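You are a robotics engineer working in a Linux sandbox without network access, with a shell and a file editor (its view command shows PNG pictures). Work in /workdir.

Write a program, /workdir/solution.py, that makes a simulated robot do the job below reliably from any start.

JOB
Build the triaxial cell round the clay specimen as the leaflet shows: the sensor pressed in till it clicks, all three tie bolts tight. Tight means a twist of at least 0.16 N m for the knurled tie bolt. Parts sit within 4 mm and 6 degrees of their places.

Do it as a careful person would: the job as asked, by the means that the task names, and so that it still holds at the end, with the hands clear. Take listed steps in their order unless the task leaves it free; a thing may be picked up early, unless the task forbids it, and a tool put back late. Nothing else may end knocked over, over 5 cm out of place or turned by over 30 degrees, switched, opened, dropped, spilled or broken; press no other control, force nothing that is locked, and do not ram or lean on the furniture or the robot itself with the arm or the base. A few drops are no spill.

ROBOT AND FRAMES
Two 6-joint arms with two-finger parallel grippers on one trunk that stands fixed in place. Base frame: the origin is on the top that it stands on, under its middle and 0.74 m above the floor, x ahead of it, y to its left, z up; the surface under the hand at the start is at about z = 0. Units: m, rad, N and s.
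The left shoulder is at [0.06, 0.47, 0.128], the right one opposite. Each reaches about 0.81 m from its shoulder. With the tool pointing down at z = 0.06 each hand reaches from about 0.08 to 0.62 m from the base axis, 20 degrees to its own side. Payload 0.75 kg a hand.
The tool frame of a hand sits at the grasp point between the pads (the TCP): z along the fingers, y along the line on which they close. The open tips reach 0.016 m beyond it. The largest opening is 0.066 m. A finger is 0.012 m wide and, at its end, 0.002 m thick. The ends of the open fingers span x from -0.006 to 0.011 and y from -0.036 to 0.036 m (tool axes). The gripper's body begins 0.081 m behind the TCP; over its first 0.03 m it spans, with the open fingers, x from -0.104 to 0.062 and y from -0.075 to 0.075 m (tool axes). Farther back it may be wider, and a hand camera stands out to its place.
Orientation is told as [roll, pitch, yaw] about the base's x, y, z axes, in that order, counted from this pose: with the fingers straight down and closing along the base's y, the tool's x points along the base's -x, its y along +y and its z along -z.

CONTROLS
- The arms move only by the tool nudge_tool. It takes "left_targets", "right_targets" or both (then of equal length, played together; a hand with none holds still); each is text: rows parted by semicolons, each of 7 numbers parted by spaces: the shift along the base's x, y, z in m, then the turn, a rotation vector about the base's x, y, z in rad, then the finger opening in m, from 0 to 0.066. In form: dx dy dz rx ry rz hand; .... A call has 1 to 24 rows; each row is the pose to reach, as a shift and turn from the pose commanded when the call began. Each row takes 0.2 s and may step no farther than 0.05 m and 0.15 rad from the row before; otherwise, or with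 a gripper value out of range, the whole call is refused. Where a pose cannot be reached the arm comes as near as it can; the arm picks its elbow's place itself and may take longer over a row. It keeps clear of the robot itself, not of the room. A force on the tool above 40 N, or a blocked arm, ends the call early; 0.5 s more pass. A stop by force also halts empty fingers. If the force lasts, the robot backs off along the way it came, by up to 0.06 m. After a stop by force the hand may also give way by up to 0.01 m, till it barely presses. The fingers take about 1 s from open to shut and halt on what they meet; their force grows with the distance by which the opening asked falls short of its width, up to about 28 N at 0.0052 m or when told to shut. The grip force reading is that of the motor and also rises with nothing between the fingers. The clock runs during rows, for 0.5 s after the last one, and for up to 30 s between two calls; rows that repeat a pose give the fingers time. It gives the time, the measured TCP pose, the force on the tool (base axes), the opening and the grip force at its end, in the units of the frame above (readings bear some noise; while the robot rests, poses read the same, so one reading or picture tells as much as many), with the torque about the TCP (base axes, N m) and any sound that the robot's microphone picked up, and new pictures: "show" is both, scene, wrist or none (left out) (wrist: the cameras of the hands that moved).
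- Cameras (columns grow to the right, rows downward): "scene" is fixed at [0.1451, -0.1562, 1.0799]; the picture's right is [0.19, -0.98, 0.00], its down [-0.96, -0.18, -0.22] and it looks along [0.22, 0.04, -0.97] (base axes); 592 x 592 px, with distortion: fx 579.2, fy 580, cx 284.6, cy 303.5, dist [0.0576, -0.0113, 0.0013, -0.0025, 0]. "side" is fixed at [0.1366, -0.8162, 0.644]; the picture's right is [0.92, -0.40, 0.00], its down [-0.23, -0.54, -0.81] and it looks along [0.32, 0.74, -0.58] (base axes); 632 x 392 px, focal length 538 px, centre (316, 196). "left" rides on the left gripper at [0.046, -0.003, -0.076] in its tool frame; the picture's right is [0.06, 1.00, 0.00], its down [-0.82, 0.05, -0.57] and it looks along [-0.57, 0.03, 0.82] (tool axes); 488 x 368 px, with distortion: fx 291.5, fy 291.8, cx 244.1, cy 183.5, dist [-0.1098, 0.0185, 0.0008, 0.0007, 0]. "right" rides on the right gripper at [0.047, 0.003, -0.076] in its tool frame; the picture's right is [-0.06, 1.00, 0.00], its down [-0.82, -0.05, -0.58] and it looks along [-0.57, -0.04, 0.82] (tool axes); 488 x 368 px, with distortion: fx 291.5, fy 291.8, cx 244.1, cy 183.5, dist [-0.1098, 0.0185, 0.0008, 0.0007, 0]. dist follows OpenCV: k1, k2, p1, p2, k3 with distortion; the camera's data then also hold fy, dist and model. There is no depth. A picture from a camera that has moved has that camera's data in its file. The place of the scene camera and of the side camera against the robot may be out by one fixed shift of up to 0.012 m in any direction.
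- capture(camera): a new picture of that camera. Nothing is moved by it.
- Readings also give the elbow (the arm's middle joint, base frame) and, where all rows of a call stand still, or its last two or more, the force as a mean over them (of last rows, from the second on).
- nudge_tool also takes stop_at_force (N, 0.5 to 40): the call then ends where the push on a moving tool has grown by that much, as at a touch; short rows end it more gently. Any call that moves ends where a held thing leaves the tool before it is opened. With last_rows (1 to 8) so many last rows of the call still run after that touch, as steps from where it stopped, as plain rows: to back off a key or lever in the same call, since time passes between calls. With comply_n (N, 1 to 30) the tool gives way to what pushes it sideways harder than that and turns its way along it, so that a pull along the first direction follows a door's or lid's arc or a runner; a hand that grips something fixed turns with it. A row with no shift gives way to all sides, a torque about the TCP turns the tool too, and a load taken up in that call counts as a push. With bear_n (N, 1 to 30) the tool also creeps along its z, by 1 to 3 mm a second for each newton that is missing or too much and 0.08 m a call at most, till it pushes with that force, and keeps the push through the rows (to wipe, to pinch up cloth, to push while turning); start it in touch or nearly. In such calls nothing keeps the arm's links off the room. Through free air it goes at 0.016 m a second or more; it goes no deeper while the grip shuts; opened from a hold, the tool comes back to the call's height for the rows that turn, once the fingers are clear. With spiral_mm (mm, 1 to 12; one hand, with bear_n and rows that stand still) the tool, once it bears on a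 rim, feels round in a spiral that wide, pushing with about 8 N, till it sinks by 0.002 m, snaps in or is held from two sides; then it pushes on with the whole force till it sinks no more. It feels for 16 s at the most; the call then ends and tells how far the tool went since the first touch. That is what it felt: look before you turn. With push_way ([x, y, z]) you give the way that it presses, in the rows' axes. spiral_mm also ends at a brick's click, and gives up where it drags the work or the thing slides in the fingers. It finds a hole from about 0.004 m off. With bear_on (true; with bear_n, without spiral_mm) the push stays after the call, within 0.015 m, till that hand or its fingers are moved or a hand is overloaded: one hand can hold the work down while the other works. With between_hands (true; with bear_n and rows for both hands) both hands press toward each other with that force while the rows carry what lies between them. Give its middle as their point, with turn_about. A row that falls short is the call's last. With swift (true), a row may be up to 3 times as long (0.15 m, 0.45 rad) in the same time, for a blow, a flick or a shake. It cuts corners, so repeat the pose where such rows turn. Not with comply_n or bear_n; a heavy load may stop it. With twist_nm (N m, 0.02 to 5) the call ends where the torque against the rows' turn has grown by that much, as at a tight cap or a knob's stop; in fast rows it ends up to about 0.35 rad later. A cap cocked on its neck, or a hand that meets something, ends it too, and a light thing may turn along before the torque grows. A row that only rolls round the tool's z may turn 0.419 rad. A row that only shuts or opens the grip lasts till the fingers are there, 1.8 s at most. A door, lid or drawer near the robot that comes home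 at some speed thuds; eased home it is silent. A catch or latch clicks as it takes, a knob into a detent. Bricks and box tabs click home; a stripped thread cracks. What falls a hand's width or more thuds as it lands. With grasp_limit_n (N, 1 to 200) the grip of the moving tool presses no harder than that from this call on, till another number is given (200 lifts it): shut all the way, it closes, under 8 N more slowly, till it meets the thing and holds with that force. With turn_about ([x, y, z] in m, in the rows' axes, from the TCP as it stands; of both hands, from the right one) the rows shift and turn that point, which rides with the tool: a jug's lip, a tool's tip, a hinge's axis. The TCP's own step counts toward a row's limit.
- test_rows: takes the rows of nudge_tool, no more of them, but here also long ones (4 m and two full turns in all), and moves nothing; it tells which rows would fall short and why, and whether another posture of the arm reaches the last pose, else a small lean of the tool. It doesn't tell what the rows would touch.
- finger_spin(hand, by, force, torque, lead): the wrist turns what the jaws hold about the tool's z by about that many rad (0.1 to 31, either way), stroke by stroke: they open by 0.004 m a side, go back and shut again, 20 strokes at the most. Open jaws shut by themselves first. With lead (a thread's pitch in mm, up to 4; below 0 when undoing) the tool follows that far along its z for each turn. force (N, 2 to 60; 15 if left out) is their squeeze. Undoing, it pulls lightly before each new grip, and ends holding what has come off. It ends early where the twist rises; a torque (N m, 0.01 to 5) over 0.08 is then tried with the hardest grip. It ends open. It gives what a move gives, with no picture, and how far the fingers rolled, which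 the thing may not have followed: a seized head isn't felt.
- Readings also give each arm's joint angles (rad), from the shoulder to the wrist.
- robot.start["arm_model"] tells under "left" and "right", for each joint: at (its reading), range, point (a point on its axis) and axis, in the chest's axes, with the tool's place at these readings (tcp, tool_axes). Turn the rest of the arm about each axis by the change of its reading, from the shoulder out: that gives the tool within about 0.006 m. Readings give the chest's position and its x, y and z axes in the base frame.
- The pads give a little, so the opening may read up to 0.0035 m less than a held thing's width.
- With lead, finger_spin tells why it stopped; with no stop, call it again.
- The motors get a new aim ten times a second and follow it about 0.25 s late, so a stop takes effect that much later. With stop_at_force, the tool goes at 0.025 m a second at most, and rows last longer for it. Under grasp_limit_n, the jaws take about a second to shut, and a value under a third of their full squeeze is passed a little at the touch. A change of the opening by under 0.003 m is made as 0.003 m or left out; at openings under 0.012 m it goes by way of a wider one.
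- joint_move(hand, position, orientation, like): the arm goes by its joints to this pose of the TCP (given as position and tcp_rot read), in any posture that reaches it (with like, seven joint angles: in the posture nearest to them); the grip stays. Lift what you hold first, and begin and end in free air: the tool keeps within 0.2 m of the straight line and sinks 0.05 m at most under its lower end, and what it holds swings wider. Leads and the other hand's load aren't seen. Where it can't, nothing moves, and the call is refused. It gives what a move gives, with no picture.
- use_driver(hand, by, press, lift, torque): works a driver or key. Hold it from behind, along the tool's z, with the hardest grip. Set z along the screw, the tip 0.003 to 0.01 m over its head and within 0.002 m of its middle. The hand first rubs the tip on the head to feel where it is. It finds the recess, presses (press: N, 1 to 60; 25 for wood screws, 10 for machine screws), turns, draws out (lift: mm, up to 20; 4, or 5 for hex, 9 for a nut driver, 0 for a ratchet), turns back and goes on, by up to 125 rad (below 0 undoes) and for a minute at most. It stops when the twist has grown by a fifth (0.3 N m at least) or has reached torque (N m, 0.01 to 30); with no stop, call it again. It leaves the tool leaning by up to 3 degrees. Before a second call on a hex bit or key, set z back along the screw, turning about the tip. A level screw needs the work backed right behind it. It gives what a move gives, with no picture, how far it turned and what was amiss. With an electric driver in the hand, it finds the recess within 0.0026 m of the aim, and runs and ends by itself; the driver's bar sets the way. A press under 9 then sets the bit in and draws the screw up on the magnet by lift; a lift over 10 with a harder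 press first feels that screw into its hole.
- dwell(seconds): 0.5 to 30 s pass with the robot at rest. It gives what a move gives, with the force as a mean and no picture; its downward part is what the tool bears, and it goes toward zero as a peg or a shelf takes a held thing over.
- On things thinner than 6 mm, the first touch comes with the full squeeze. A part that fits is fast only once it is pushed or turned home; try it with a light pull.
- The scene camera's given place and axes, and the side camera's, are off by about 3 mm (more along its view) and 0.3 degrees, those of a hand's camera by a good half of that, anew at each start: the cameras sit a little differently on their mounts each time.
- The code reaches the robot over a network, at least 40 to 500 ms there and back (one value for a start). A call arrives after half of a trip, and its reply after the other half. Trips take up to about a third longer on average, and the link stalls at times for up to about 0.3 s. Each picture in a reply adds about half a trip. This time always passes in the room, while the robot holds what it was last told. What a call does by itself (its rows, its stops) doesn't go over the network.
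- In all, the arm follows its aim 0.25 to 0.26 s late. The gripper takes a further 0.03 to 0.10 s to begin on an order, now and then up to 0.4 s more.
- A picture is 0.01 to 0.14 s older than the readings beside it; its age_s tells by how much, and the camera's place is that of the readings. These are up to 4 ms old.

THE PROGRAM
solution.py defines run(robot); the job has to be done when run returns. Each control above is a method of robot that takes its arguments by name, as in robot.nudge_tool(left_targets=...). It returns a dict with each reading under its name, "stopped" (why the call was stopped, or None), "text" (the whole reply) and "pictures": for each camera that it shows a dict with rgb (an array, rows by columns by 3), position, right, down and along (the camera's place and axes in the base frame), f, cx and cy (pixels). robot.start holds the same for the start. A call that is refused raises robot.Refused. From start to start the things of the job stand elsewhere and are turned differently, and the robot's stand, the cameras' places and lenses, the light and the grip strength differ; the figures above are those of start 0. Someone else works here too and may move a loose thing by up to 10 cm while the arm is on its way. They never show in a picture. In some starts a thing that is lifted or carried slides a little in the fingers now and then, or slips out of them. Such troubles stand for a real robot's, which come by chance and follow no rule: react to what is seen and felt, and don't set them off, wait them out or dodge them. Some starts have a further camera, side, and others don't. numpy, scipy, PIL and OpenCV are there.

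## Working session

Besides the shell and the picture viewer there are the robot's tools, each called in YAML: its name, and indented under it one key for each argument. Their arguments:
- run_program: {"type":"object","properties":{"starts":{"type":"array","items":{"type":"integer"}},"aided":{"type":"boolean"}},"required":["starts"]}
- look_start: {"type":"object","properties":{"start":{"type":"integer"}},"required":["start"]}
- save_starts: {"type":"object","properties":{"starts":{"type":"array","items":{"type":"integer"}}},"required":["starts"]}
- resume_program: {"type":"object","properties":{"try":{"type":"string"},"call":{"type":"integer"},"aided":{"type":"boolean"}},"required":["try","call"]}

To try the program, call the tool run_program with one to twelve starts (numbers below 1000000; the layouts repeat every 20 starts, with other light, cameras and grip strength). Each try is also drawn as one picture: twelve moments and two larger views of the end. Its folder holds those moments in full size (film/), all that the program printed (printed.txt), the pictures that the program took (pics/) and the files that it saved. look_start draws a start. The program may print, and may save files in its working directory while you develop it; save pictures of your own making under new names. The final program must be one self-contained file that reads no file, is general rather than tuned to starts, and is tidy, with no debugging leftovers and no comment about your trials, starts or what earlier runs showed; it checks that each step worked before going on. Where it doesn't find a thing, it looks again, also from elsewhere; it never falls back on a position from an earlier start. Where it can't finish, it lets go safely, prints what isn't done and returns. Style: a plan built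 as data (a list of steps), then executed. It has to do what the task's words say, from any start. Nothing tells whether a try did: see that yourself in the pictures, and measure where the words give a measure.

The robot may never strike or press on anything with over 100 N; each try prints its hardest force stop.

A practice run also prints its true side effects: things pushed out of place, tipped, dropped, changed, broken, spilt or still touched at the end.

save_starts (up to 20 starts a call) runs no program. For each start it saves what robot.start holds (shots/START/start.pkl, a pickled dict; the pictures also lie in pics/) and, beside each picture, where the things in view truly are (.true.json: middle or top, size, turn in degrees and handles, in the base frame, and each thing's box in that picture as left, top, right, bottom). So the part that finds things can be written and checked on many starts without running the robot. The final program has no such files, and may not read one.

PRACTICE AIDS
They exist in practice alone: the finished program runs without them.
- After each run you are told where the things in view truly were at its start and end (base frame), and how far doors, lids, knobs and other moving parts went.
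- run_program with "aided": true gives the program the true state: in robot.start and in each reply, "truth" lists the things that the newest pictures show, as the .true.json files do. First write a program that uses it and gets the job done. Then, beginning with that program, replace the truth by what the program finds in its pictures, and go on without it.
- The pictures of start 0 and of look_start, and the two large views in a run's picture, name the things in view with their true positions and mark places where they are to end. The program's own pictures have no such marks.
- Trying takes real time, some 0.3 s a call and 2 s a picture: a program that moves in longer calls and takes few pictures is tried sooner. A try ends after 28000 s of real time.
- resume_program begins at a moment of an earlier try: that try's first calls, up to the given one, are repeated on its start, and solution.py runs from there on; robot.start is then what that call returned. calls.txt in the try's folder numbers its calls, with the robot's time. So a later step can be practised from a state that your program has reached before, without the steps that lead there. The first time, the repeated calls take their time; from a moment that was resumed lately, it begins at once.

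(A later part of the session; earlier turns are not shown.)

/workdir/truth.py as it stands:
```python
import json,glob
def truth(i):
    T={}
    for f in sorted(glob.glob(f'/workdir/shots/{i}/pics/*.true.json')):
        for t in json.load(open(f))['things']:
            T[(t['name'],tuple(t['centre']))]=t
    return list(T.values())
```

```bash
cd /workdir; ls runs/002_start0 runs/002_start0/*/ | head -100 | tr '\n' ' '; cut -c1-1500 runs/002_start0/printed.txt | head -60; head -5 runs/002_start0/calls.txt
```

```text
runs/002_start0: calls.txt film film.png log.pkl pics printed.txt solution.py  runs/002_start0/film/: 00_0s.png 01_4s.png 02_16s.png 03_23s.png 04_28s.png 05_40s.png 06_45s.png 07_56s.png 08_61s.png 09_66s.png 10_77s.png 11_80s.png  runs/002_start0/pics/: 000_left.json 000_left.png 000_right.json 000_right.png 000_scene.json 000_scene.png 000_side.json 000_side.png 003_scene.json 003_scene.png 006_right.json 006_right.png 009_right.json 009_right.png 013_right.json 013_right.png 016_right.json 016_right.png 020_right.json 020_right.png 023_right.json 023_right.png 027_right.json 027_right.png 030_right.json 030_right.png 034_right.json 034_right.png 037_right.json 037_right.png 041_right.json 041_right.png 044_right.json 044_right.png 048_right.json 048_right.png 051_right.json 051_right.png 055_right.json 055_right.png 058_right.json 058_right.png 062_right.json 062_right.png 065_left.json 065_left.png 069_left.json 069_left.png 072_left.json 072_left.png 076_left.json 076_left.png 079_left.json 079_left.png 083_left.json 083_left.png 086_left.json 086_left.png 090_left.json 090_left.png 093_left.json 093_left.png 096_left.json 096_left.png 100_left.json 100_left.png /workdir/runs/002_start0 ['.link', 'solution.py', 'printed.txt', 'pics'] 2 ['Refused',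 'start']
[{'name': 'triaxial cell base', 'centre': [0.457, -0.101, 0.021], 'size': [0.208, 0.203, 0.042], 'yaw': 176.0, 'tilt': 0, 'foot_top_z': [0.0, 0.042]}, {'name': 'porous stone', 'centre': [0.239, -0.092, 0.004], 'size': [0.035, 0.035, 0.008], 'yaw': 119.0, 'tilt': 0, 'foot_top_z': [0.0, 0.008]}, {'name': 'clay specimen', 'centre': [0.32, 0.24, 0.035], 'size': [0.035, 0.035, 0.07], 'yaw': -28.0, 'tilt': 0, 'foot_top_z': [0.0, 0.07]}, {'name': 'porous stone', 'centre': [0.295, -0.016, 0.004], 'size': [0.035, 0.035, 0.008], 'yaw': 157.0, 'tilt': 0, 'foot_top_z': [0.0, 0.008]}, {'name': 'loading cap', 'centre': [0.247, 0.26, 0.008], 'size': [0.035, 0.035, 0.016], 'yaw': 69.0, 'tilt': 0, 'foot_top_z': [0.0, 0.016]}, {'name': 'clear tube', 'centre': [0.404, 0.082, 0.066], 'size': [0.06, 0.06, 0.132], 'yaw': -60.0, 'tilt': 0, 'foot_top_z': [0.0, 0.132]}, {'name': 'head plate', 'centre': [0.485, 0.267, 0.018], 'size': [0.113, 0.114, 0.036], 'yaw': -127.0, 'tilt': 0, 'foot_top_z': [0.0, 0.036]}, {'name': 'loading ram', 'centre': [0.209, -0.146, 0.038], 'size': [0.02, 0.02, 0.075], 'yaw': -76.0, 'tilt': 0, 'foot_top_z': [0.0, 0.075]}, {'name': 'pressure sensor', 'centre': [0.192, -0.293, 0.012], 'size': [0.024, 0.023, 0.06], 'yaw': 92.0, 'tilt': 90, 'foot_top_z': [0.0, 0.023]}, {'name': 'knurled tie bolt', 'centre': [0.494, -0.294, 0.095], 'size': [0.028, 0.028, 0.174], 'yaw': -96.0, 'tilt': 1, 'foot_top_z': [0.008, 0.182]}, {'name': 'knurled tie bolt', 'centre': [0.486, -0.374, 0.095], 
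left go [0.25 0.45 0.3 ] err [4.4 1.6 5.9] [-0.92  0.17  0.  ] [8.6, -1.1, 5.7] None t 2.6 1.73
left go [0.25 0.45 0.3 ] err [-1.3  1.3  0.3] [-0.29  0.63  0.23] [8.2, 0.0, 7.8] None t 3.5 0.53
{'stopped': None, 'text': "time_s: 3.5\nleft_position: [0.2487, 0.4513, 0.3003]\nleft_tcp_rot: [-0.005, 0.011, 0.004]\nleft_ft_force: [8.2, 0.0, 7.8]\nleft_wrist_torque: [-0.07, 0.32, -0.06]\nleft_opening: 0.0661\nleft_gripper_force: 0.1\nleft_joint angles: [0.093, -0.518, 0.0, 1.813, 0.007, 1.859, 0.098]\nleft_elbow: [-0.0369, 0.479, 0.4179]\nright_position: [0.2941, -0.1987, 0.3054]\nright_tcp_rot: [-0.009, 0.0, -0.002]\nright_ft_force: [0.0, 1.2, 1.6]\nright_wrist_torque: [-0.02, 0.12, 0.04]\nright_opening: 0.0661\nright_gripper_force: 0.1\nright_joint angles: [0.862, 0.037, 0.0, 1.265, -0.005, 1.847, 0.86]\nright_elbow: [0.1058, -0.416, 0.4258]\nleft joints allow a turn about the tool's z of: [3.142, -2.967]\nchest position: [-0.0001, 0.0002, 0.1283]\nchest axes: [[1.0, 0.0, 0.0], [0.0, 1.0, 0.0], [0.0, 0.0, 1.0]]", 'time_s': 3.5, 'left_position': [0.2487, 0.4513, 0.3003], 'left_tcp_rot': [-0.005, 0.011, 0.004], 'left_ft_force': [8.2, 0.0, 7.8], 'left_wrist_torque': [-0.07, 0.32, -0.06], 'left_opening': 0.0661, 'left_gripper_force': 0.1, 'left_joint angles': [0.093, -0.518, 0.0, 1.813, 0.007, 1.859, 0.098], 'left_elbow': [-0.0369, 0.479, 0.4179], 'right_position': [0.2941, -0.1987, 0.3054], 'right_tcp_rot': [-0.009, 0.0, -0.002], 'right_ft_force': [0.0, 1.2, 1.6], 'right_wrist_torque': [-0.02, 0.12, 0.04], 'right_opening': 0.0661, 'right_gripper_force': 0.1, 'right_joint angles': [0.862, 0.037, 0.0, 1.265, -0.005, 1.847, 0.86], 'right_elbow': [0.1058, -0.416, 0.4258], "le
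cap scene 0.89
{'stopped': None, 'text': 'taken', 'taken': '', 'truth': [{'name': 'triaxial cell base', 'centre': [0.457, -0.101, 0.021], 'size': [0.208, 0.203, 0.042], 'yaw': 176.0, 'tilt': 0, 'foot_top_z': [0.0, 0.042]}, {'name': 'porous stone', 'centre': [0.239, -0.092, 0.004], 'size': [0.035, 0.035, 0.008], 'yaw': 119.0, 'tilt': 0, 'foot_top_z': [0.0, 0.008]}, {'name': 'clay specimen', 'centre': [0.32, 0.24, 0.035], 'size': [0.035, 0.035, 0.07], 'yaw': -28.0, 'tilt': 0, 'foot_top_z': [0.0, 0.07]}, {'name': 'porous stone', 'centre': [0.295, -0.016, 0.004], 'size': [0.035, 0.035, 0.008], 'yaw': 157.0, 'tilt': 0, 'foot_top_z': [0.0, 0.008]}, {'name': 'loading cap', 'centre': [0.247, 0.26, 0.008], 'size': [0.035, 0.035, 0.016], 'yaw': 69.0, 'tilt': 0, 'foot_top_z': [0.0, 0.016]}, {'name': 'clear tube', 'centre': [0.404, 0.082, 0.066], 'size': [0.06, 0.06, 0.132], 'yaw': -60.0, 'tilt': 0, 'foot_top_z': [0.0, 0.132]}, {'name': 'head plate', 'centre': [0.485, 0.267, 0.018], 'size': [0.113, 0.114, 0.036], 'yaw': -127.0, 'tilt': 0, 'foot_top_z': [0.0, 0.036]}, {'name': 'loading ram', 'centre': [0.209, -0.146, 0.038], 'size': [0.02, 0.02, 0.075], 'yaw': -76.0, 'tilt': 0, 'foot_top_z': [0.0, 0.075]}, {'name': 'pressure sensor', 'centre': [0.192, -0.293, 0.012], 'size': [0.024, 0.023, 0.06], 'yaw': 92.0, 'tilt': 90, 'foot_top_z': [0.0, 0.023]}, {'name': 'knurled tie bolt', 'centre': [0.494, -0.294, 0.095], 'size': [0.028, 0.028, 0.174], 'yaw': -96.0, 'tilt': 1, 'foot_top_z': [0.008, 0.182]}, {'name
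right go [ 0.43 -0.11  0.2 ] err [-3.6 -1.3 -1.9] [ 0.    0.11 -0.11] [-14.1, -13.4, -7.7] None t 5.3 0.96
right go [ 0.43 -0.11  0.2 ] err [ 0.5  1.2 -0.4] [ 0.11 -0.   -0.11] [-15.5, -15.1, -8.2] None t 6.1 0.43
cap right 0.6
right go [ 0.42 -0.11  0.12] err [  1.7  -2.5 -14.4] [-1.32  1.49  0.02] [14.3, 13.2, 1.7] None t 7.6 0.77
right go [ 0.42 -0.11  0.12] err [-0.7  1.5 -0.4] [0.   0.   0.52] [14.5, 14.7, 2.6] None t 8.4 0.46
cap right 0.63
right go [ 0.42 -0.07  0.09] err [-2.  -4.2 17. ] [ 0.97 -1.2  -0.1 ] [-10.2, -12.5, -2.6] None t 9.7 0.83
right go [ 0.42 -0.07  0.09] err [ 1.   1.8 -0.9] [ 0.17 -0.29 -0.11] [-13.0, -15.0, -2.9] None t 10.5 0.95
cap right 0.55
right go [ 0.43 -0.14  0.1 ] err [ -0.1   2.5 -14.4] [-0.72  2.53 -0.16] [13.3, 12.5, -0.3] None t 13.1 1.19
right go [ 0.43 -0.14  0.1 ] err [ 0.9 -1.5  0.1] [-0.14  0.21  0.1 ] [14.2, 11.3, 1.4] None t 14.0 0.43
cap right 0.79
right go [ 0.45 -0.02  0.08] err [-1.4 -6.3 17.6] [ 1.49 -1.78  0.09] [-3.8, -4.7, 1.3] None t 15.7 0.72
right go [ 0.45 -0.02  0.08] err [-2.9 -6.4 10.1] [ 0.84 -1.41  0.09] [-3.8, -5.0, 0.9] None t 16.6 0.8
cap right 0.54
right go [ 0.4  -0.15  0.12] err [ 0.9  1.7 -8.1] [-0.99  0.84  0.15] [7.3, 7.5, -1.1] None t 19.1 1.01
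right go [ 0.4  -0.15  0.12] err [0.3 0.7 0.8] [-0.04  0.25 -0.11] [8.9, 9.7, 0.2] None t 20.1 0.46
cap right 1.14
right go [ 0.36 -0.2   0.25] err [-1.7 -1.1 10.4] [-0.68 -2.12  0.39] [-10.0, -7.5, -7.6] None t 22.6 1.13
right go [ 0.36 -0.2   0.25] err [0.  0.  5.1] [-0.12 -0.34 -0.29] [0.1, 0.8, 3.9] None t 23.4 0.86
cap right 0.51
right go [ 0.19 -0.29  0.15] err [ 2.8 -0.6 -3. ] [-0.57  0.57 -0.4 ] [5.9, 5.9, 2.8] None t 25.4 1.29
right go [ 0.19 -0.29  0.15] err [-0.5 -0.4 -1.1] [0.11 0.23 0.17] [5.6, 6.6, 2.6] None t 26.2 0.42
cap right 0.71
right go [ 0.19 -0.29  0.05] err [-1.2  0.   6.4] [ 0.97 -0.46  0.23] [1.0, 0.7, 6.0] None t 27.7 0.64
right go [ 0.19 -0.29  0.05] err [-0.9  0.4 -1.5] [0.29 0.   0.  ] [-0.5, 1.3, 5.8] None t 28.5 0.95
cap right 0.58
right go [ 0.19 -0.29  0.05] err [-0.1 -1.4 -2.6] [-0.19 -0.08 -0.7 ] [1.0, -0.8, 0.7] None t 31.5 1.6
right go [ 0.19 -0.29  0.05] err [-0.6 -2.1 -2.2] [-0.36  0.29  0.5 ] [-3.2, -5.2, -3.3] None t 32.4 0.42
cap right 0.77
right go [ 0.19 -0.2   0.15] err [ 0.1  0.7 -0.8] [ 0.56 -0.1   0.1 ] [-2.5, -8.0, -4.2] None t 34.0 0.69
right go [ 0.19 -0.2   0.15] err [0.7 0.8 0.6] [-0.11  0.02  0.1 ] [-3.3, -9.0, -4.9] None t 34.9 0.9
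cap right 0.58
right go [ 0.2  -0.16  0.11] err [-0.1 -3.7  1.2] [-0.7   0.01  0.16] [-3.4, -9.2, -0.7] None t 36.1 0.48
right go [ 0.2  -0.16  0.11] err [ 0.5  0.3 -0.8] [-0.21  0.15 -0.3 ] [-3.6, -8.9, -0.9] None t 37.0 0.39
cap right 0.58
right go [ 0.36 -0.37  0.25] err [-1.7  5.2 -1. ] [-0.57 -0.75  0.51] [-9.2, -3.3, -6.7] None t 40.0 2.05
right go [ 0.36 -0.37  0.25] err [ 1.2 -0.5  0. ] [ 0.   0.  -0.8] [-9.4, -2.5, -6.9] None t 40.9 0.97
cap right 0.61
right go [ 0.38 -0.37  0.1 ] err [-0.8 -0.9  5.4] [ 0.11 -0.4   0.11] [0.9, 1.8, 5.2] None t 42.6 0.72
right go [ 0.38 -0.37  0.1 ] err [ 0.5 -0.6 -0.9] [ 0.   -0.11  0.11] [2.2, 0.7, 5.1] None t 43.5 0.47
cap right 0.65
right go [ 0.38 -0.37  0.23] err [  2.2   1.5 -14.6] [-0.52  1.83  0.12] [0.3, 0.2, -5.8] None t 45.0 0.79
right go [ 0.38 -0.37  0.23] err [0.8 0.8 1.4] [-0.12  0.46  0.12] [-0.2, 1.4, -6.0] None t 46.0 0.98
cap right 0.56
right go [ 0.47 -0.37  0.22] err [-2.2 -0.2  6.5] [ 0.4  -1.6  -0.17] [-12.3, -2.3, -6.0] None t 47.4 0.96
right go [ 0.47 -0.37  0.22] err [ 0.5 -0.2  1.3] [ 0.11 -0.23 -0.17] [-13.2, -2.6, -7.3] None t 48.2 0.41
cap right 0.59
right go [ 0.3  -0.45  0.3 ] err [5.8 1.3 1.8] [0.   0.29 0.  ] [8.4, 1.1, 6.0] None t 50.2 1.01
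right go [ 0.3  -0.45  0.3 ] err [-1.5 -0.4 -0.2] [ 0.    0.57 -0.11] [9.1, 2.0, 6.7] None t 51.0 0.86
cap right 0.67
left go [0.46  0.267 0.2  ] err [-5.3  0.3 -2.5] [ 0.23  0.11 -0.11] [-12.2, 7.0, -6.9] None t 53.5 1.19
left go [0.46  0.267 0.2  ] err [ 0.3 -1.9  0.2] [ 0.17 -0.17  0.  ] [-14.3, 7.6, -7.2] None t 54.3 0.4
1 2.6 s nudge_tool
2 3.5 s nudge_tool
3 3.6 s capture
4 5.3 s nudge_tool
5 6.1 s nudge_tool
```

```bash
cd /workdir; cat > mont.py <<'E'
import sys,cv2,numpy as np,os
def mont(files,out,cols=3,scale=1.0,labels=None):
    ims=[]
    for k,f in enumerate(files):
        im=cv2.imread(f) if isinstance(f,str) else f
        if scale!=1: im=cv2.resize(im,None,fx=scale,fy=scale,interpolation=cv2.INTER_CUBIC if scale>1 else cv2.INTER_AREA)
        im=np.ascontiguousarray(im)
        lab=labels[k] if labels else (os.path.basename(f)[:-4] if isinstance(f,str) else str(k))
        cv2.putText(im,lab,(4,14),0,0.5,(0,255,255),1)
        ims.append(im)
    H=max(i.shape[0] for i in ims);W=max(i.shape[1] for i in ims)
    ims=[np.pad(i,((0,H-i.shape[0]),(0,W-i.shape[1]),(0,0))) for i in ims]
    while len(ims)%cols: ims.append(ims[0]*0)
    cv2.imwrite(out,np.vstack([np.hstack(ims[i:i+cols]) for i in range(0,len(ims),cols)]))
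if __name__=='__main__':
    mont(sys.argv[4:],sys.argv[1],int(sys.argv[2]),float(sys.argv[3]))
E
cd runs/002_start0/pics; python3 ../../../mont.py /workdir/v/a.png 2 1.7 009_right.png 013_right.png 016_right.png 020_right.png;  python3 ../../../mont.py /workdir/v/b.png 3 1.2 023_right.png 034_right.png 037_right.png 041_right.png 044_right.png 048_right.png 051_right.png 055_right.png 058_right.png;  python3 ../../../mont.py /workdir/v/c.png 3 1.2 065_left.png 069_left.png 076_left.png 079_left.png 083_left.png 086_left.png 090_left.png 093_left.png 096_left.png
```

```text
(no output)
```

View /workdir/v/a.png

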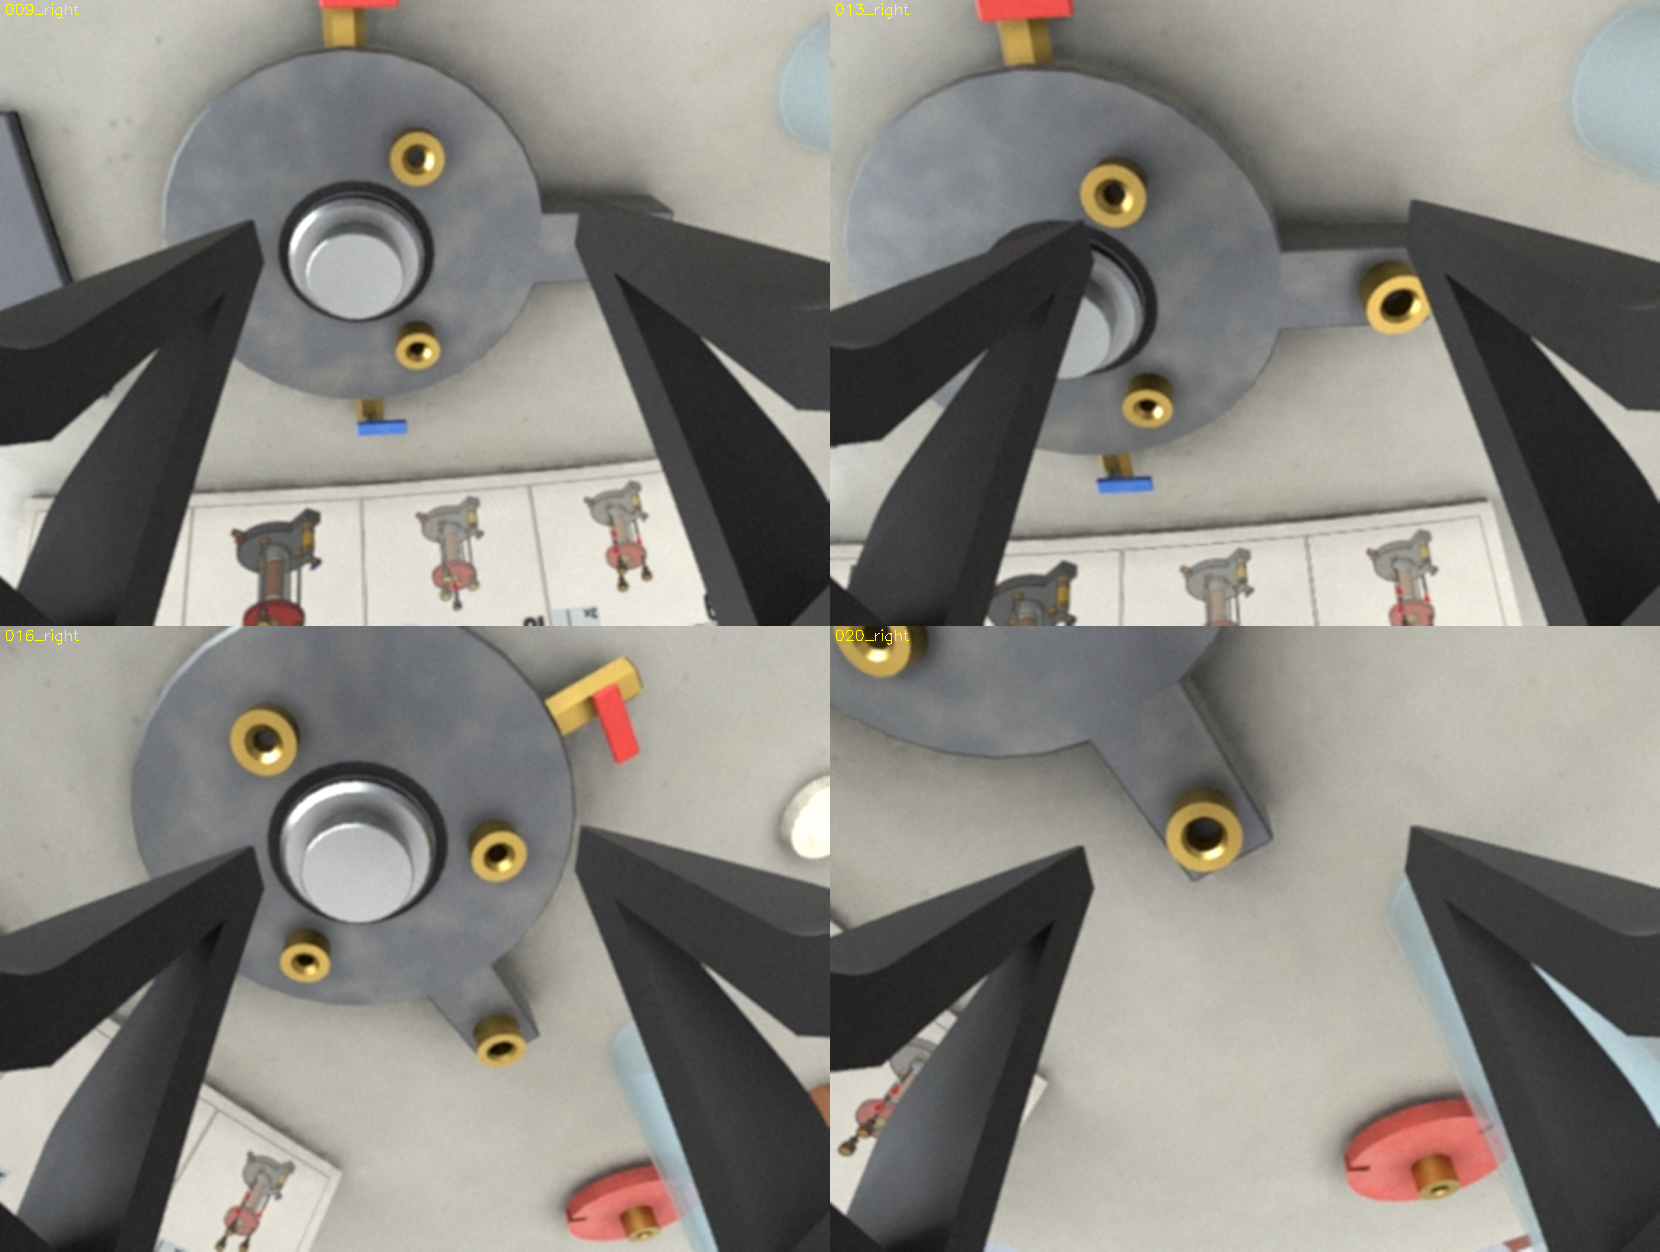

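View /workdir/v/b.png

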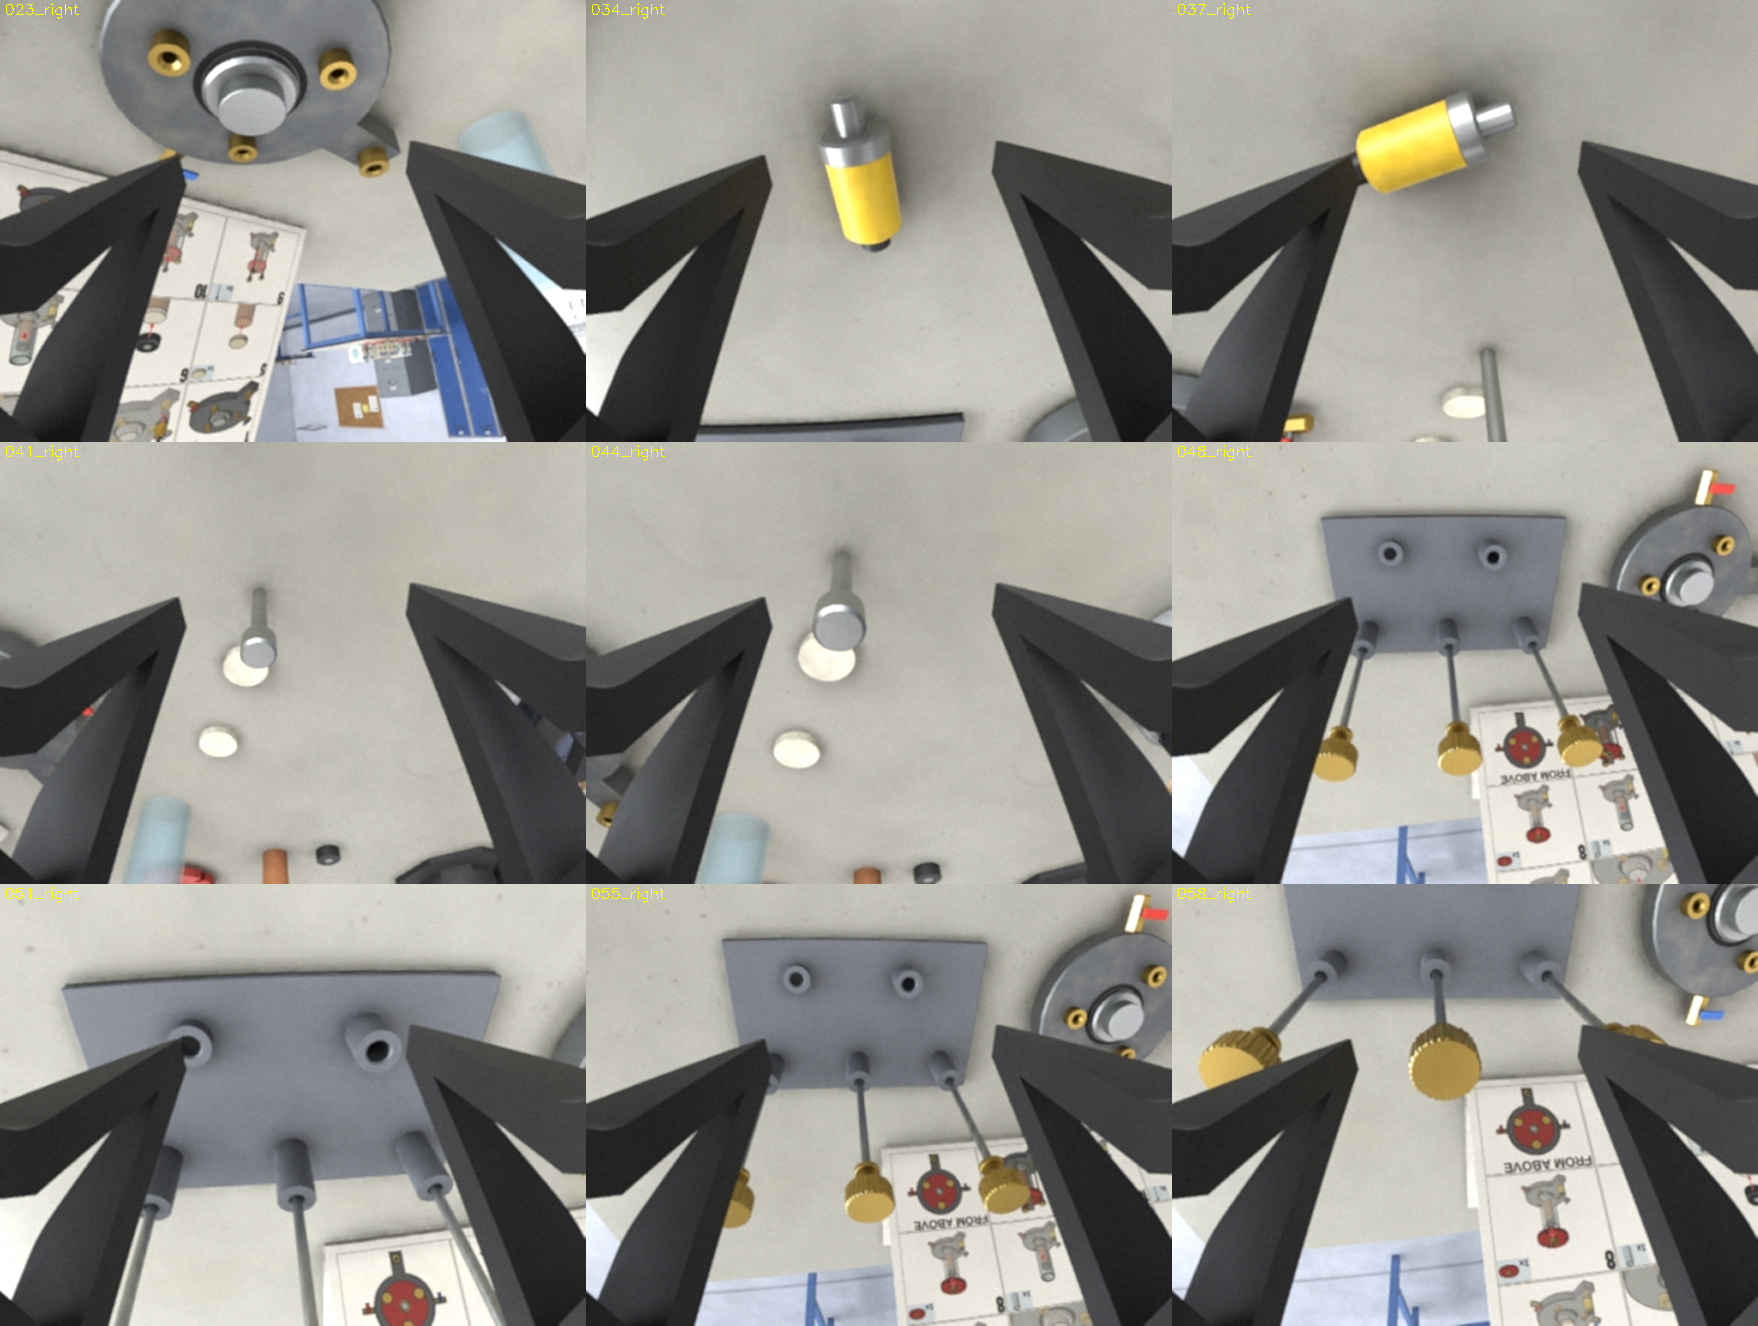

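View /workdir/v/c.png

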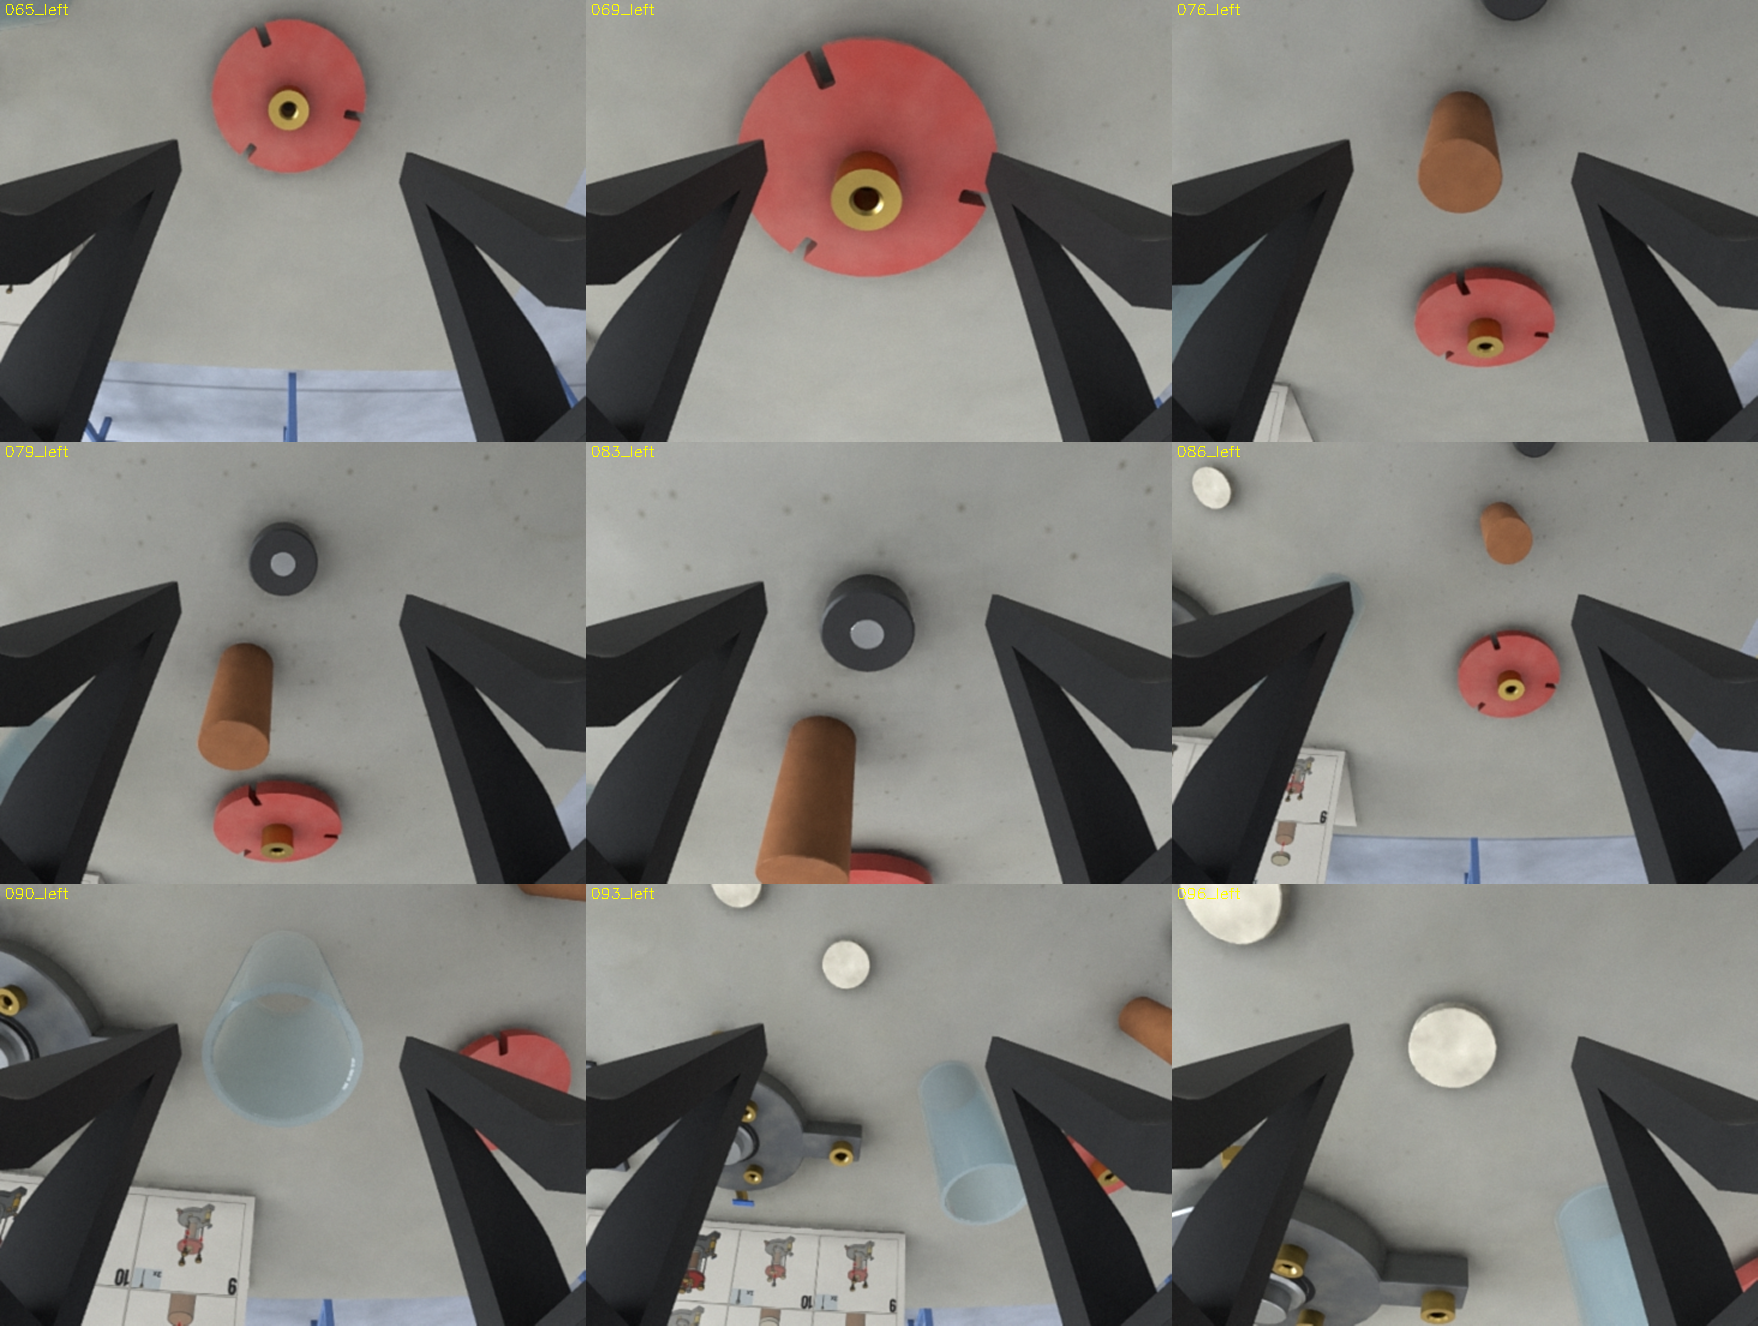

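```bash
cd /workdir; python3 -c "
import cv2
from mont import mont
P='runs/002_start0/pics/'
def c(n,x,y,w,h,s): return cv2.resize(cv2.imread(P+n+'.png')[y:y+h,x:x+w],None,fx=s,fy=s,interpolation=cv2.INTER_CUBIC)
mont([c('023_right',110,10,200,135,4),c('016_right',120,45,200,135,4),c('037_right',130,55,160,108,5),c('069_left',150,20,200,200,2.7),c('020_right',170,70,100,90,6),c('055_right',170,200,100,90,6)],'v/a.png',2)
"
```

```text
(no output)
```

View /workdir/v/a.png

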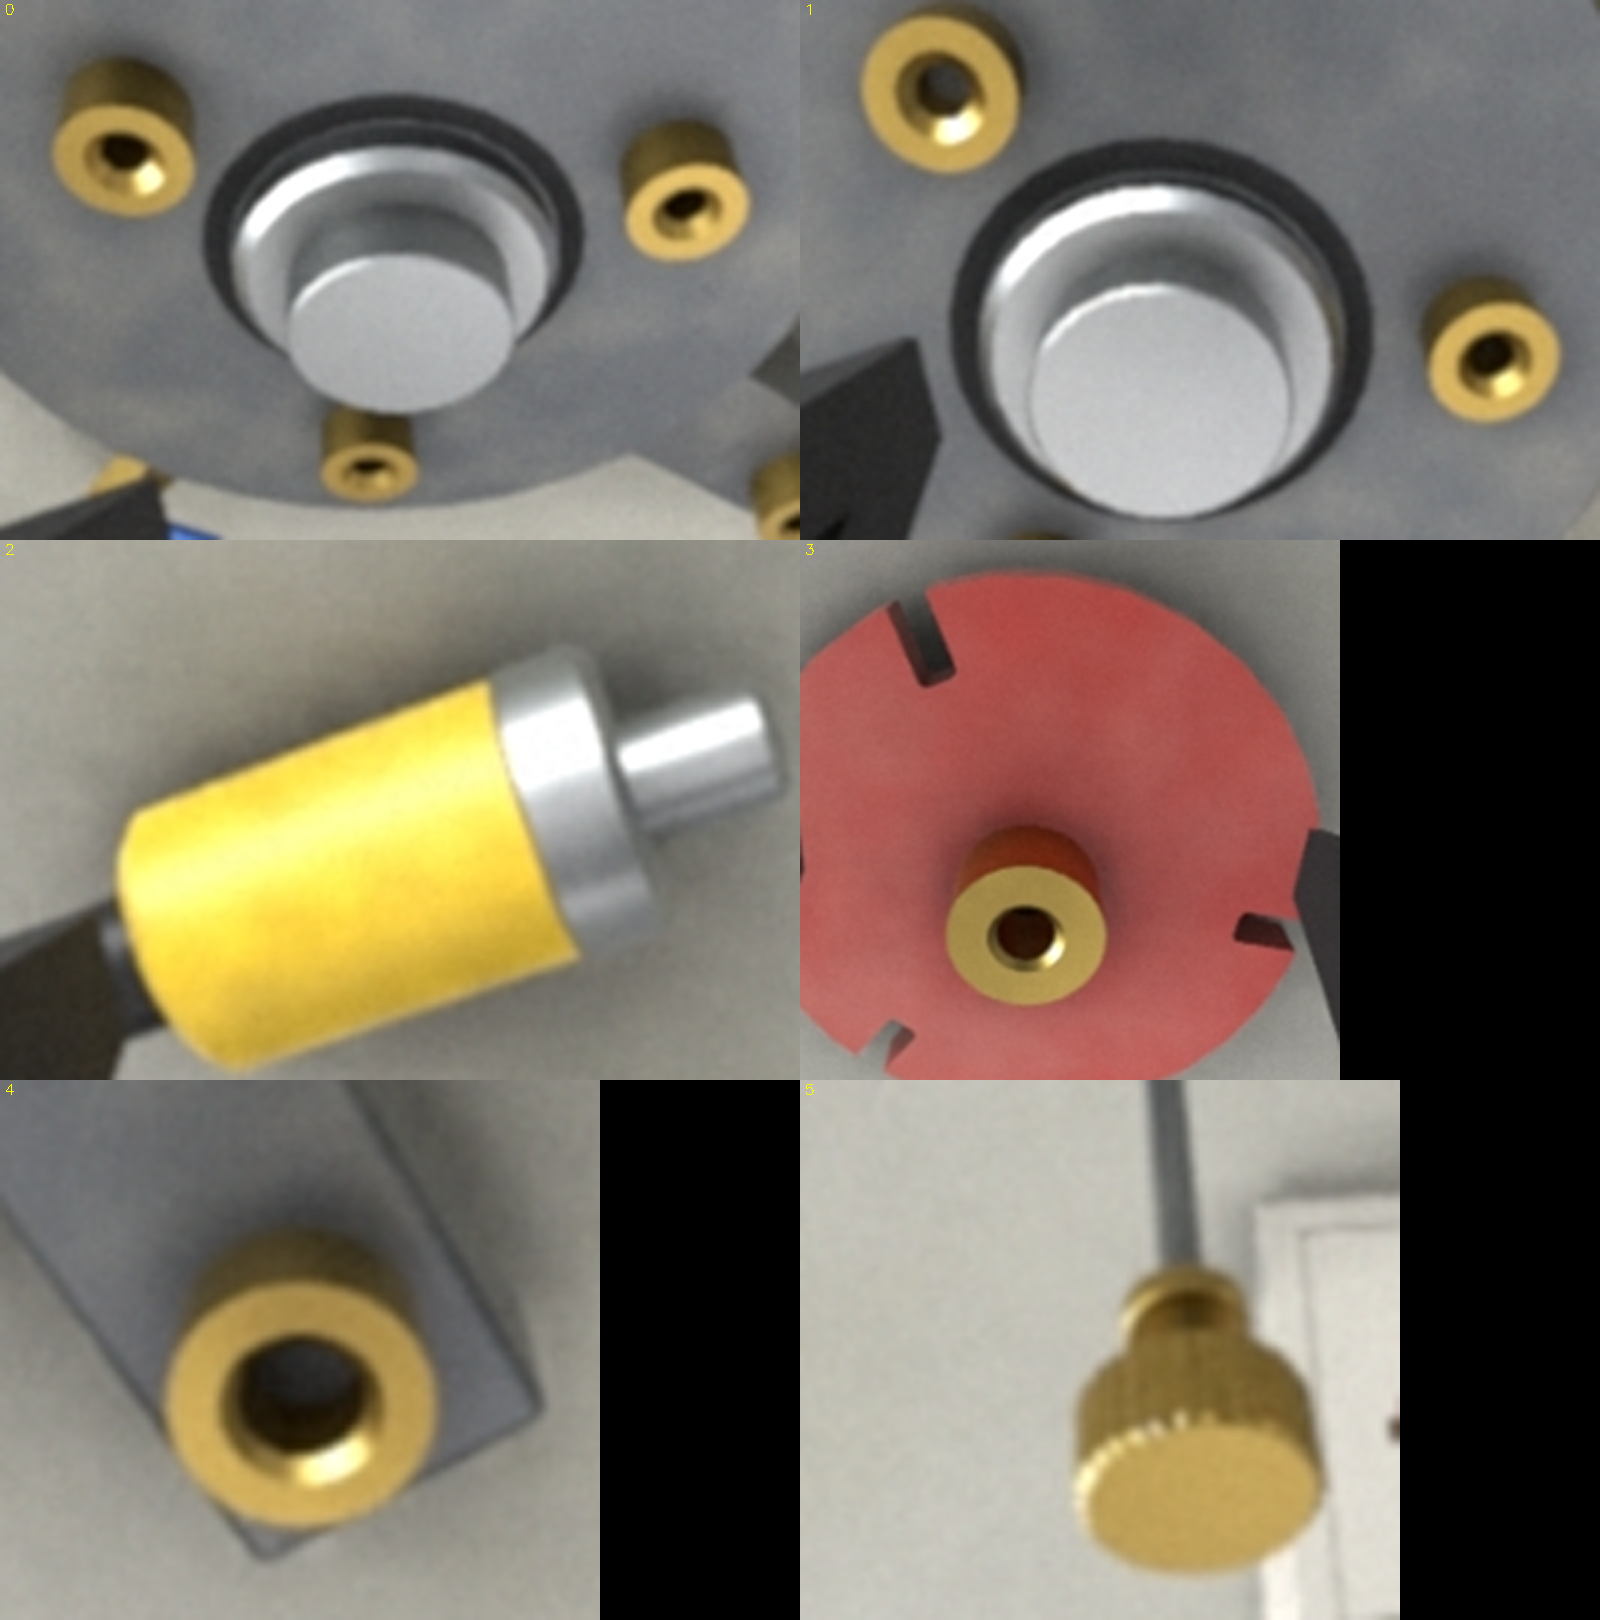

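```bash
cd /workdir
cat > kin0.py <<'E'
import numpy as np,pickle
from scipy.spatial.transform import Rotation as Rot
R0=np.diag([-1.,1,-1])
np.set_printoptions(precision=4,suppress=True,linewidth=150)
def fk(m,q):
    R=np.eye(3);t=np.zeros(3);pts=[];ax=[]
    for a,p,d in zip(m['axis'],m['point'],np.array(q)-m['at']):
        a=np.array(a);p=np.array(p)
        if not a.any(): continue
        a=a/np.linalg.norm(a)
        pts.append(R@p+t);ax.append(R@a)
        Q=Rot.from_rotvec(a*d).as_matrix()
        t=t+R@(p-Q@p);R=R@Q
    return R@m['tcp']+t,R@np.array(m['tool_axes']).T,np.array(pts),np.array(ax)
if __name__=='__main__':
    for i in (0,1,15):
        s=pickle.load(open(f'shots/{i}/start.pkl','rb'))
        for h in('left','right'):
            p,R,pts,ax=fk(s['arm_model'][h],np.zeros(7))
            print(i,h,p,R.ravel());
            if i<2: print(np.hstack([pts,ax]))
    s=pickle.load(open(f'shots/0/start.pkl','rb'))
    for c,l,r in pickle.load(open('runs/002_start0/log.pkl','rb'))[1::3]:
        p,R,_,_=fk(s['arm_model'][c],l[c+'_joint angles'])
        Rr=Rot.from_euler('xyz',l[c+'_tcp_rot']).as_matrix()@R0
        pic=r['pictures'][c]
        print(c,(p+l['chest position']-l[c+'_position'])*1000,Rot.from_matrix(R@Rr.T).as_rotvec(),Rr.T@(pic['position']-l[c+'_position']),Rr.T@pic['along'],Rr.T@pic['right'])
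E
python3 kin0.py
```

```text
0 left [0.1195 0.4699 0.7998] [ 1.      0.0008 -0.0009 -0.0008  1.     -0.0001  0.0009  0.0001  1.    ]
[[ 0.06    0.47   -0.048   0.      0.     -1.    ]
 [ 0.06    0.47   -0.      0.      1.      0.    ]
 [ 0.1195  0.47    0.3001  0.      1.     -0.    ]
 [ 0.1195  0.47    0.5001  0.0001  0.     -1.    ]
 [ 0.1195  0.47    0.6001 -0.      1.      0.0001]
 [ 0.1196  0.47    0.7048  0.0001  0.0001 -1.    ]]
0 right [ 0.1195 -0.47    0.7997] [ 1.     -0.0008 -0.0009  0.0008  1.     -0.0001  0.0009  0.0001  1.    ]
[[ 0.06   -0.47   -0.048   0.      0.      1.    ]
 [ 0.06   -0.47   -0.      0.      1.      0.    ]
 [ 0.1196 -0.47    0.3     0.      1.     -0.    ]
 [ 0.1196 -0.47    0.5    -0.     -0.      1.    ]
 [ 0.1196 -0.47    0.6    -0.      1.      0.0001]
 [ 0.1195 -0.4701  0.7047 -0.0001 -0.0001  1.    ]]
1 left [0.1195 0.4701 0.7998] [ 1.      0.0009 -0.0007 -0.0008  1.      0.0001  0.0007 -0.0001  1.    ]
[[ 0.06    0.47   -0.048   0.      0.     -1.    ]
 [ 0.06    0.47    0.      0.      1.      0.    ]
 [ 0.1196  0.47    0.3     0.      1.     -0.    ]
 [ 0.1196  0.47    0.5001  0.     -0.     -1.    ]
 [ 0.1196  0.47    0.6     0.0001  1.     -0.    ]
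 [ 0.1196  0.47    0.7047  0.     -0.0001 -1.    ]]
1 right [ 0.1195 -0.4699  0.7998] [ 1.     -0.0008 -0.0008  0.0007  1.      0.0001  0.0008 -0.0001  1.    ]
[[ 0.06   -0.47   -0.048   0.      0.      1.    ]
 [ 0.06   -0.47    0.     -0.      1.      0.    ]
 [ 0.1195 -0.47    0.3    -0.      1.     -0.    ]
 [ 0.1195 -0.47    0.5001  0.     -0.0001  1.    ]
 [ 0.1195 -0.47    0.6001  0.      1.     -0.    ]
 [ 0.1196 -0.47    0.7048  0.      0.0001  1.    ]]
15 left [0.1195 0.47   0.7998] [ 1.      0.0008 -0.0007 -0.0007  1.     -0.      0.0007  0.      1.    ]
15 right [ 0.1195 -0.47    0.7998] [ 1.     -0.0007 -0.0007  0.0007  1.     -0.0001  0.0007  0.0001  1.    ]
right [ 0.5053  0.0225 -0.8399] [-0.0008  0.0008 -0.0004] [ 0.0457  0.003  -0.0755] [-0.5737 -0.034   0.8184] [-0.0584  0.9983  0.0005]
right [-0.0011 -0.3149  0.0657] [-0.0004 -0.0002 -0.0008] [ 0.0462  0.0022 -0.0753] [-0.5753 -0.0359  0.8172] [-0.0595  0.9982  0.002 ]
right [-0.3328  0.2924  0.2232] [0.0009 0.0019 0.0008] [ 0.0457  0.0024 -0.0759] [-0.5728 -0.0338  0.819 ] [-0.0594  0.9982 -0.0004]
right [0.2125 0.6043 0.5298] [ 0.0019 -0.0016  0.0002] [ 0.0463  0.0022 -0.0758] [-0.5739 -0.0339  0.8182] [-0.0585  0.9983  0.0004]
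right [-0.0397  0.1534  0.6856] [-0.0001 -0.0005  0.0002] [ 0.0456  0.0028 -0.0761] [-0.5735 -0.0339  0.8184] [-0.0588  0.9983  0.0001]
right [ 0.2286 -0.0025  0.2286] [0.0008 0.0001 0.0002] [ 0.0457  0.0024 -0.0756] [-0.5723 -0.034   0.8193] [-0.0588  0.9983  0.0003]
left [-0.6944  0.1609  0.352 ] [ 0.0011  0.0013 -0.0012] [ 0.0461 -0.0029 -0.0753] [-0.5717  0.0361  0.8197] [ 0.0607  0.9982 -0.0016]
left [-0.607   0.26   -0.1475] [ 0.0018  0.001  -0.001 ] [ 0.0462 -0.0032 -0.0758] [-0.5733  0.0347  0.8186] [ 0.0603  0.9982 -0.0001]
left [-0.0495  0.7975  0.1565] [ 0.001   0.     -0.0012] [ 0.0459 -0.0029 -0.0756] [-0.5744  0.0344  0.8178] [ 0.0595  0.9982 -0.0003]
left [ 0.0489  0.2471 -0.3768] [0.0007 0.0006 0.0001] [ 0.0455 -0.0029 -0.0756] [-0.5743  0.0337  0.818 ] [0.0602 0.9982 0.0011]
```

```bash
cd /workdir; cat > solution.py <<'E'
import numpy as np, pickle, time, os
from scipy.spatial.transform import Rotation as Rot
R0=np.diag([-1.,1,-1])
LOG=[]
class A:
    def __init__(s,robot):
        s.r=robot; s.last=robot.start; s.op={'left':0.066,'right':0.066}
        s.cmd={h:s.pose(h) for h in s.op}
    def pose(s,h):
        return np.array(s.last[h+'_position']), Rot.from_euler('xyz',s.last[h+'_tcp_rot']).as_matrix()@R0
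    def go(s,h,p,R,hold=0,**kw):
        p0,Rc=s.cmd[h]
        d=np.array(p)-p0; w=Rot.from_matrix(R@Rc.T).as_rotvec()
        n=int(max(1,np.ceil(np.linalg.norm(d)/0.04),np.ceil(np.linalg.norm(w)/0.135)))
        rows=';'.join(' '.join('%.6f'%v for v in [*(d*min(1,i/n)),*(w*min(1,i/n)),s.op[h]]) for i in range(1,n+1+hold))
        s.last=s.r.nudge_tool(**{h+'_targets':rows},**kw)
        s.cmd[h]=(np.array(p),R)
        LOG.append(('go',h,s.cmd[h],s.last))
        if s.last['stopped']: print(s.last['stopped'])
    def dwell(s,h):
        s.last=s.r.dwell(seconds=1)
        LOG.append(('dwell',h,s.cmd[h],s.last))
    def cap(s,c):
        r=s.r.capture(camera=c)
        LOG.append(('cap',c,dict(s.last),r))
        return r
def Rt(yaw,pitch=0,roll=0):
    return Rot.from_euler('xyz',[roll,pitch,yaw],degrees=True).as_matrix()@R0
def run(robot):
    a=A(robot)
    rng=np.random.default_rng(1)
    park={'left':[0.2,0.62,0.32],'right':[0.2,-0.62,0.32]}
    for h in park: a.go(h,park[h],Rt(0))
    T=a.cap('scene')['truth']
    b=np.array([t['centre'] for t in T if 'base' in t['name']][0])
    for h,sg in(('right',-1),('left',1)):
        for k in range(34):
            for _ in range(100):
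                yaw=-sg*40+rng.uniform(-80,80)
                p=np.array([rng.uniform(0.18,0.48),sg*rng.uniform(-0.12,0.35),rng.uniform(0.24,0.3)])
                R=Rt(yaw,rng.uniform(-20,20),rng.uniform(-15,15))
                c=R.T@(b-p)-[0.046,0,-0.076]
                u=c[1]/(c@[-.57,0,.82]); v=(c@[-.82,0,-.57])/(c@[-.57,0,.82])
                if abs(u)<0.35 and -0.45<v<0.0: break
            else: continue
            a.go(h,p,R)
            a.dwell(h)
            a.cap(h)
            if k%3==0:
                for j in range(5):
                    p=p+rng.normal(size=3)*0.004; R=Rot.from_rotvec(rng.normal(size=3)*0.01).as_matrix()@R
                    a.go(h,p,R,hold=2*(j%2))
                a.cap(h)
        a.go(h,park[h],Rt(0))
    pickle.dump((robot.start,LOG),open('log.pkl','wb'))
E
```

```text
(no output)
```

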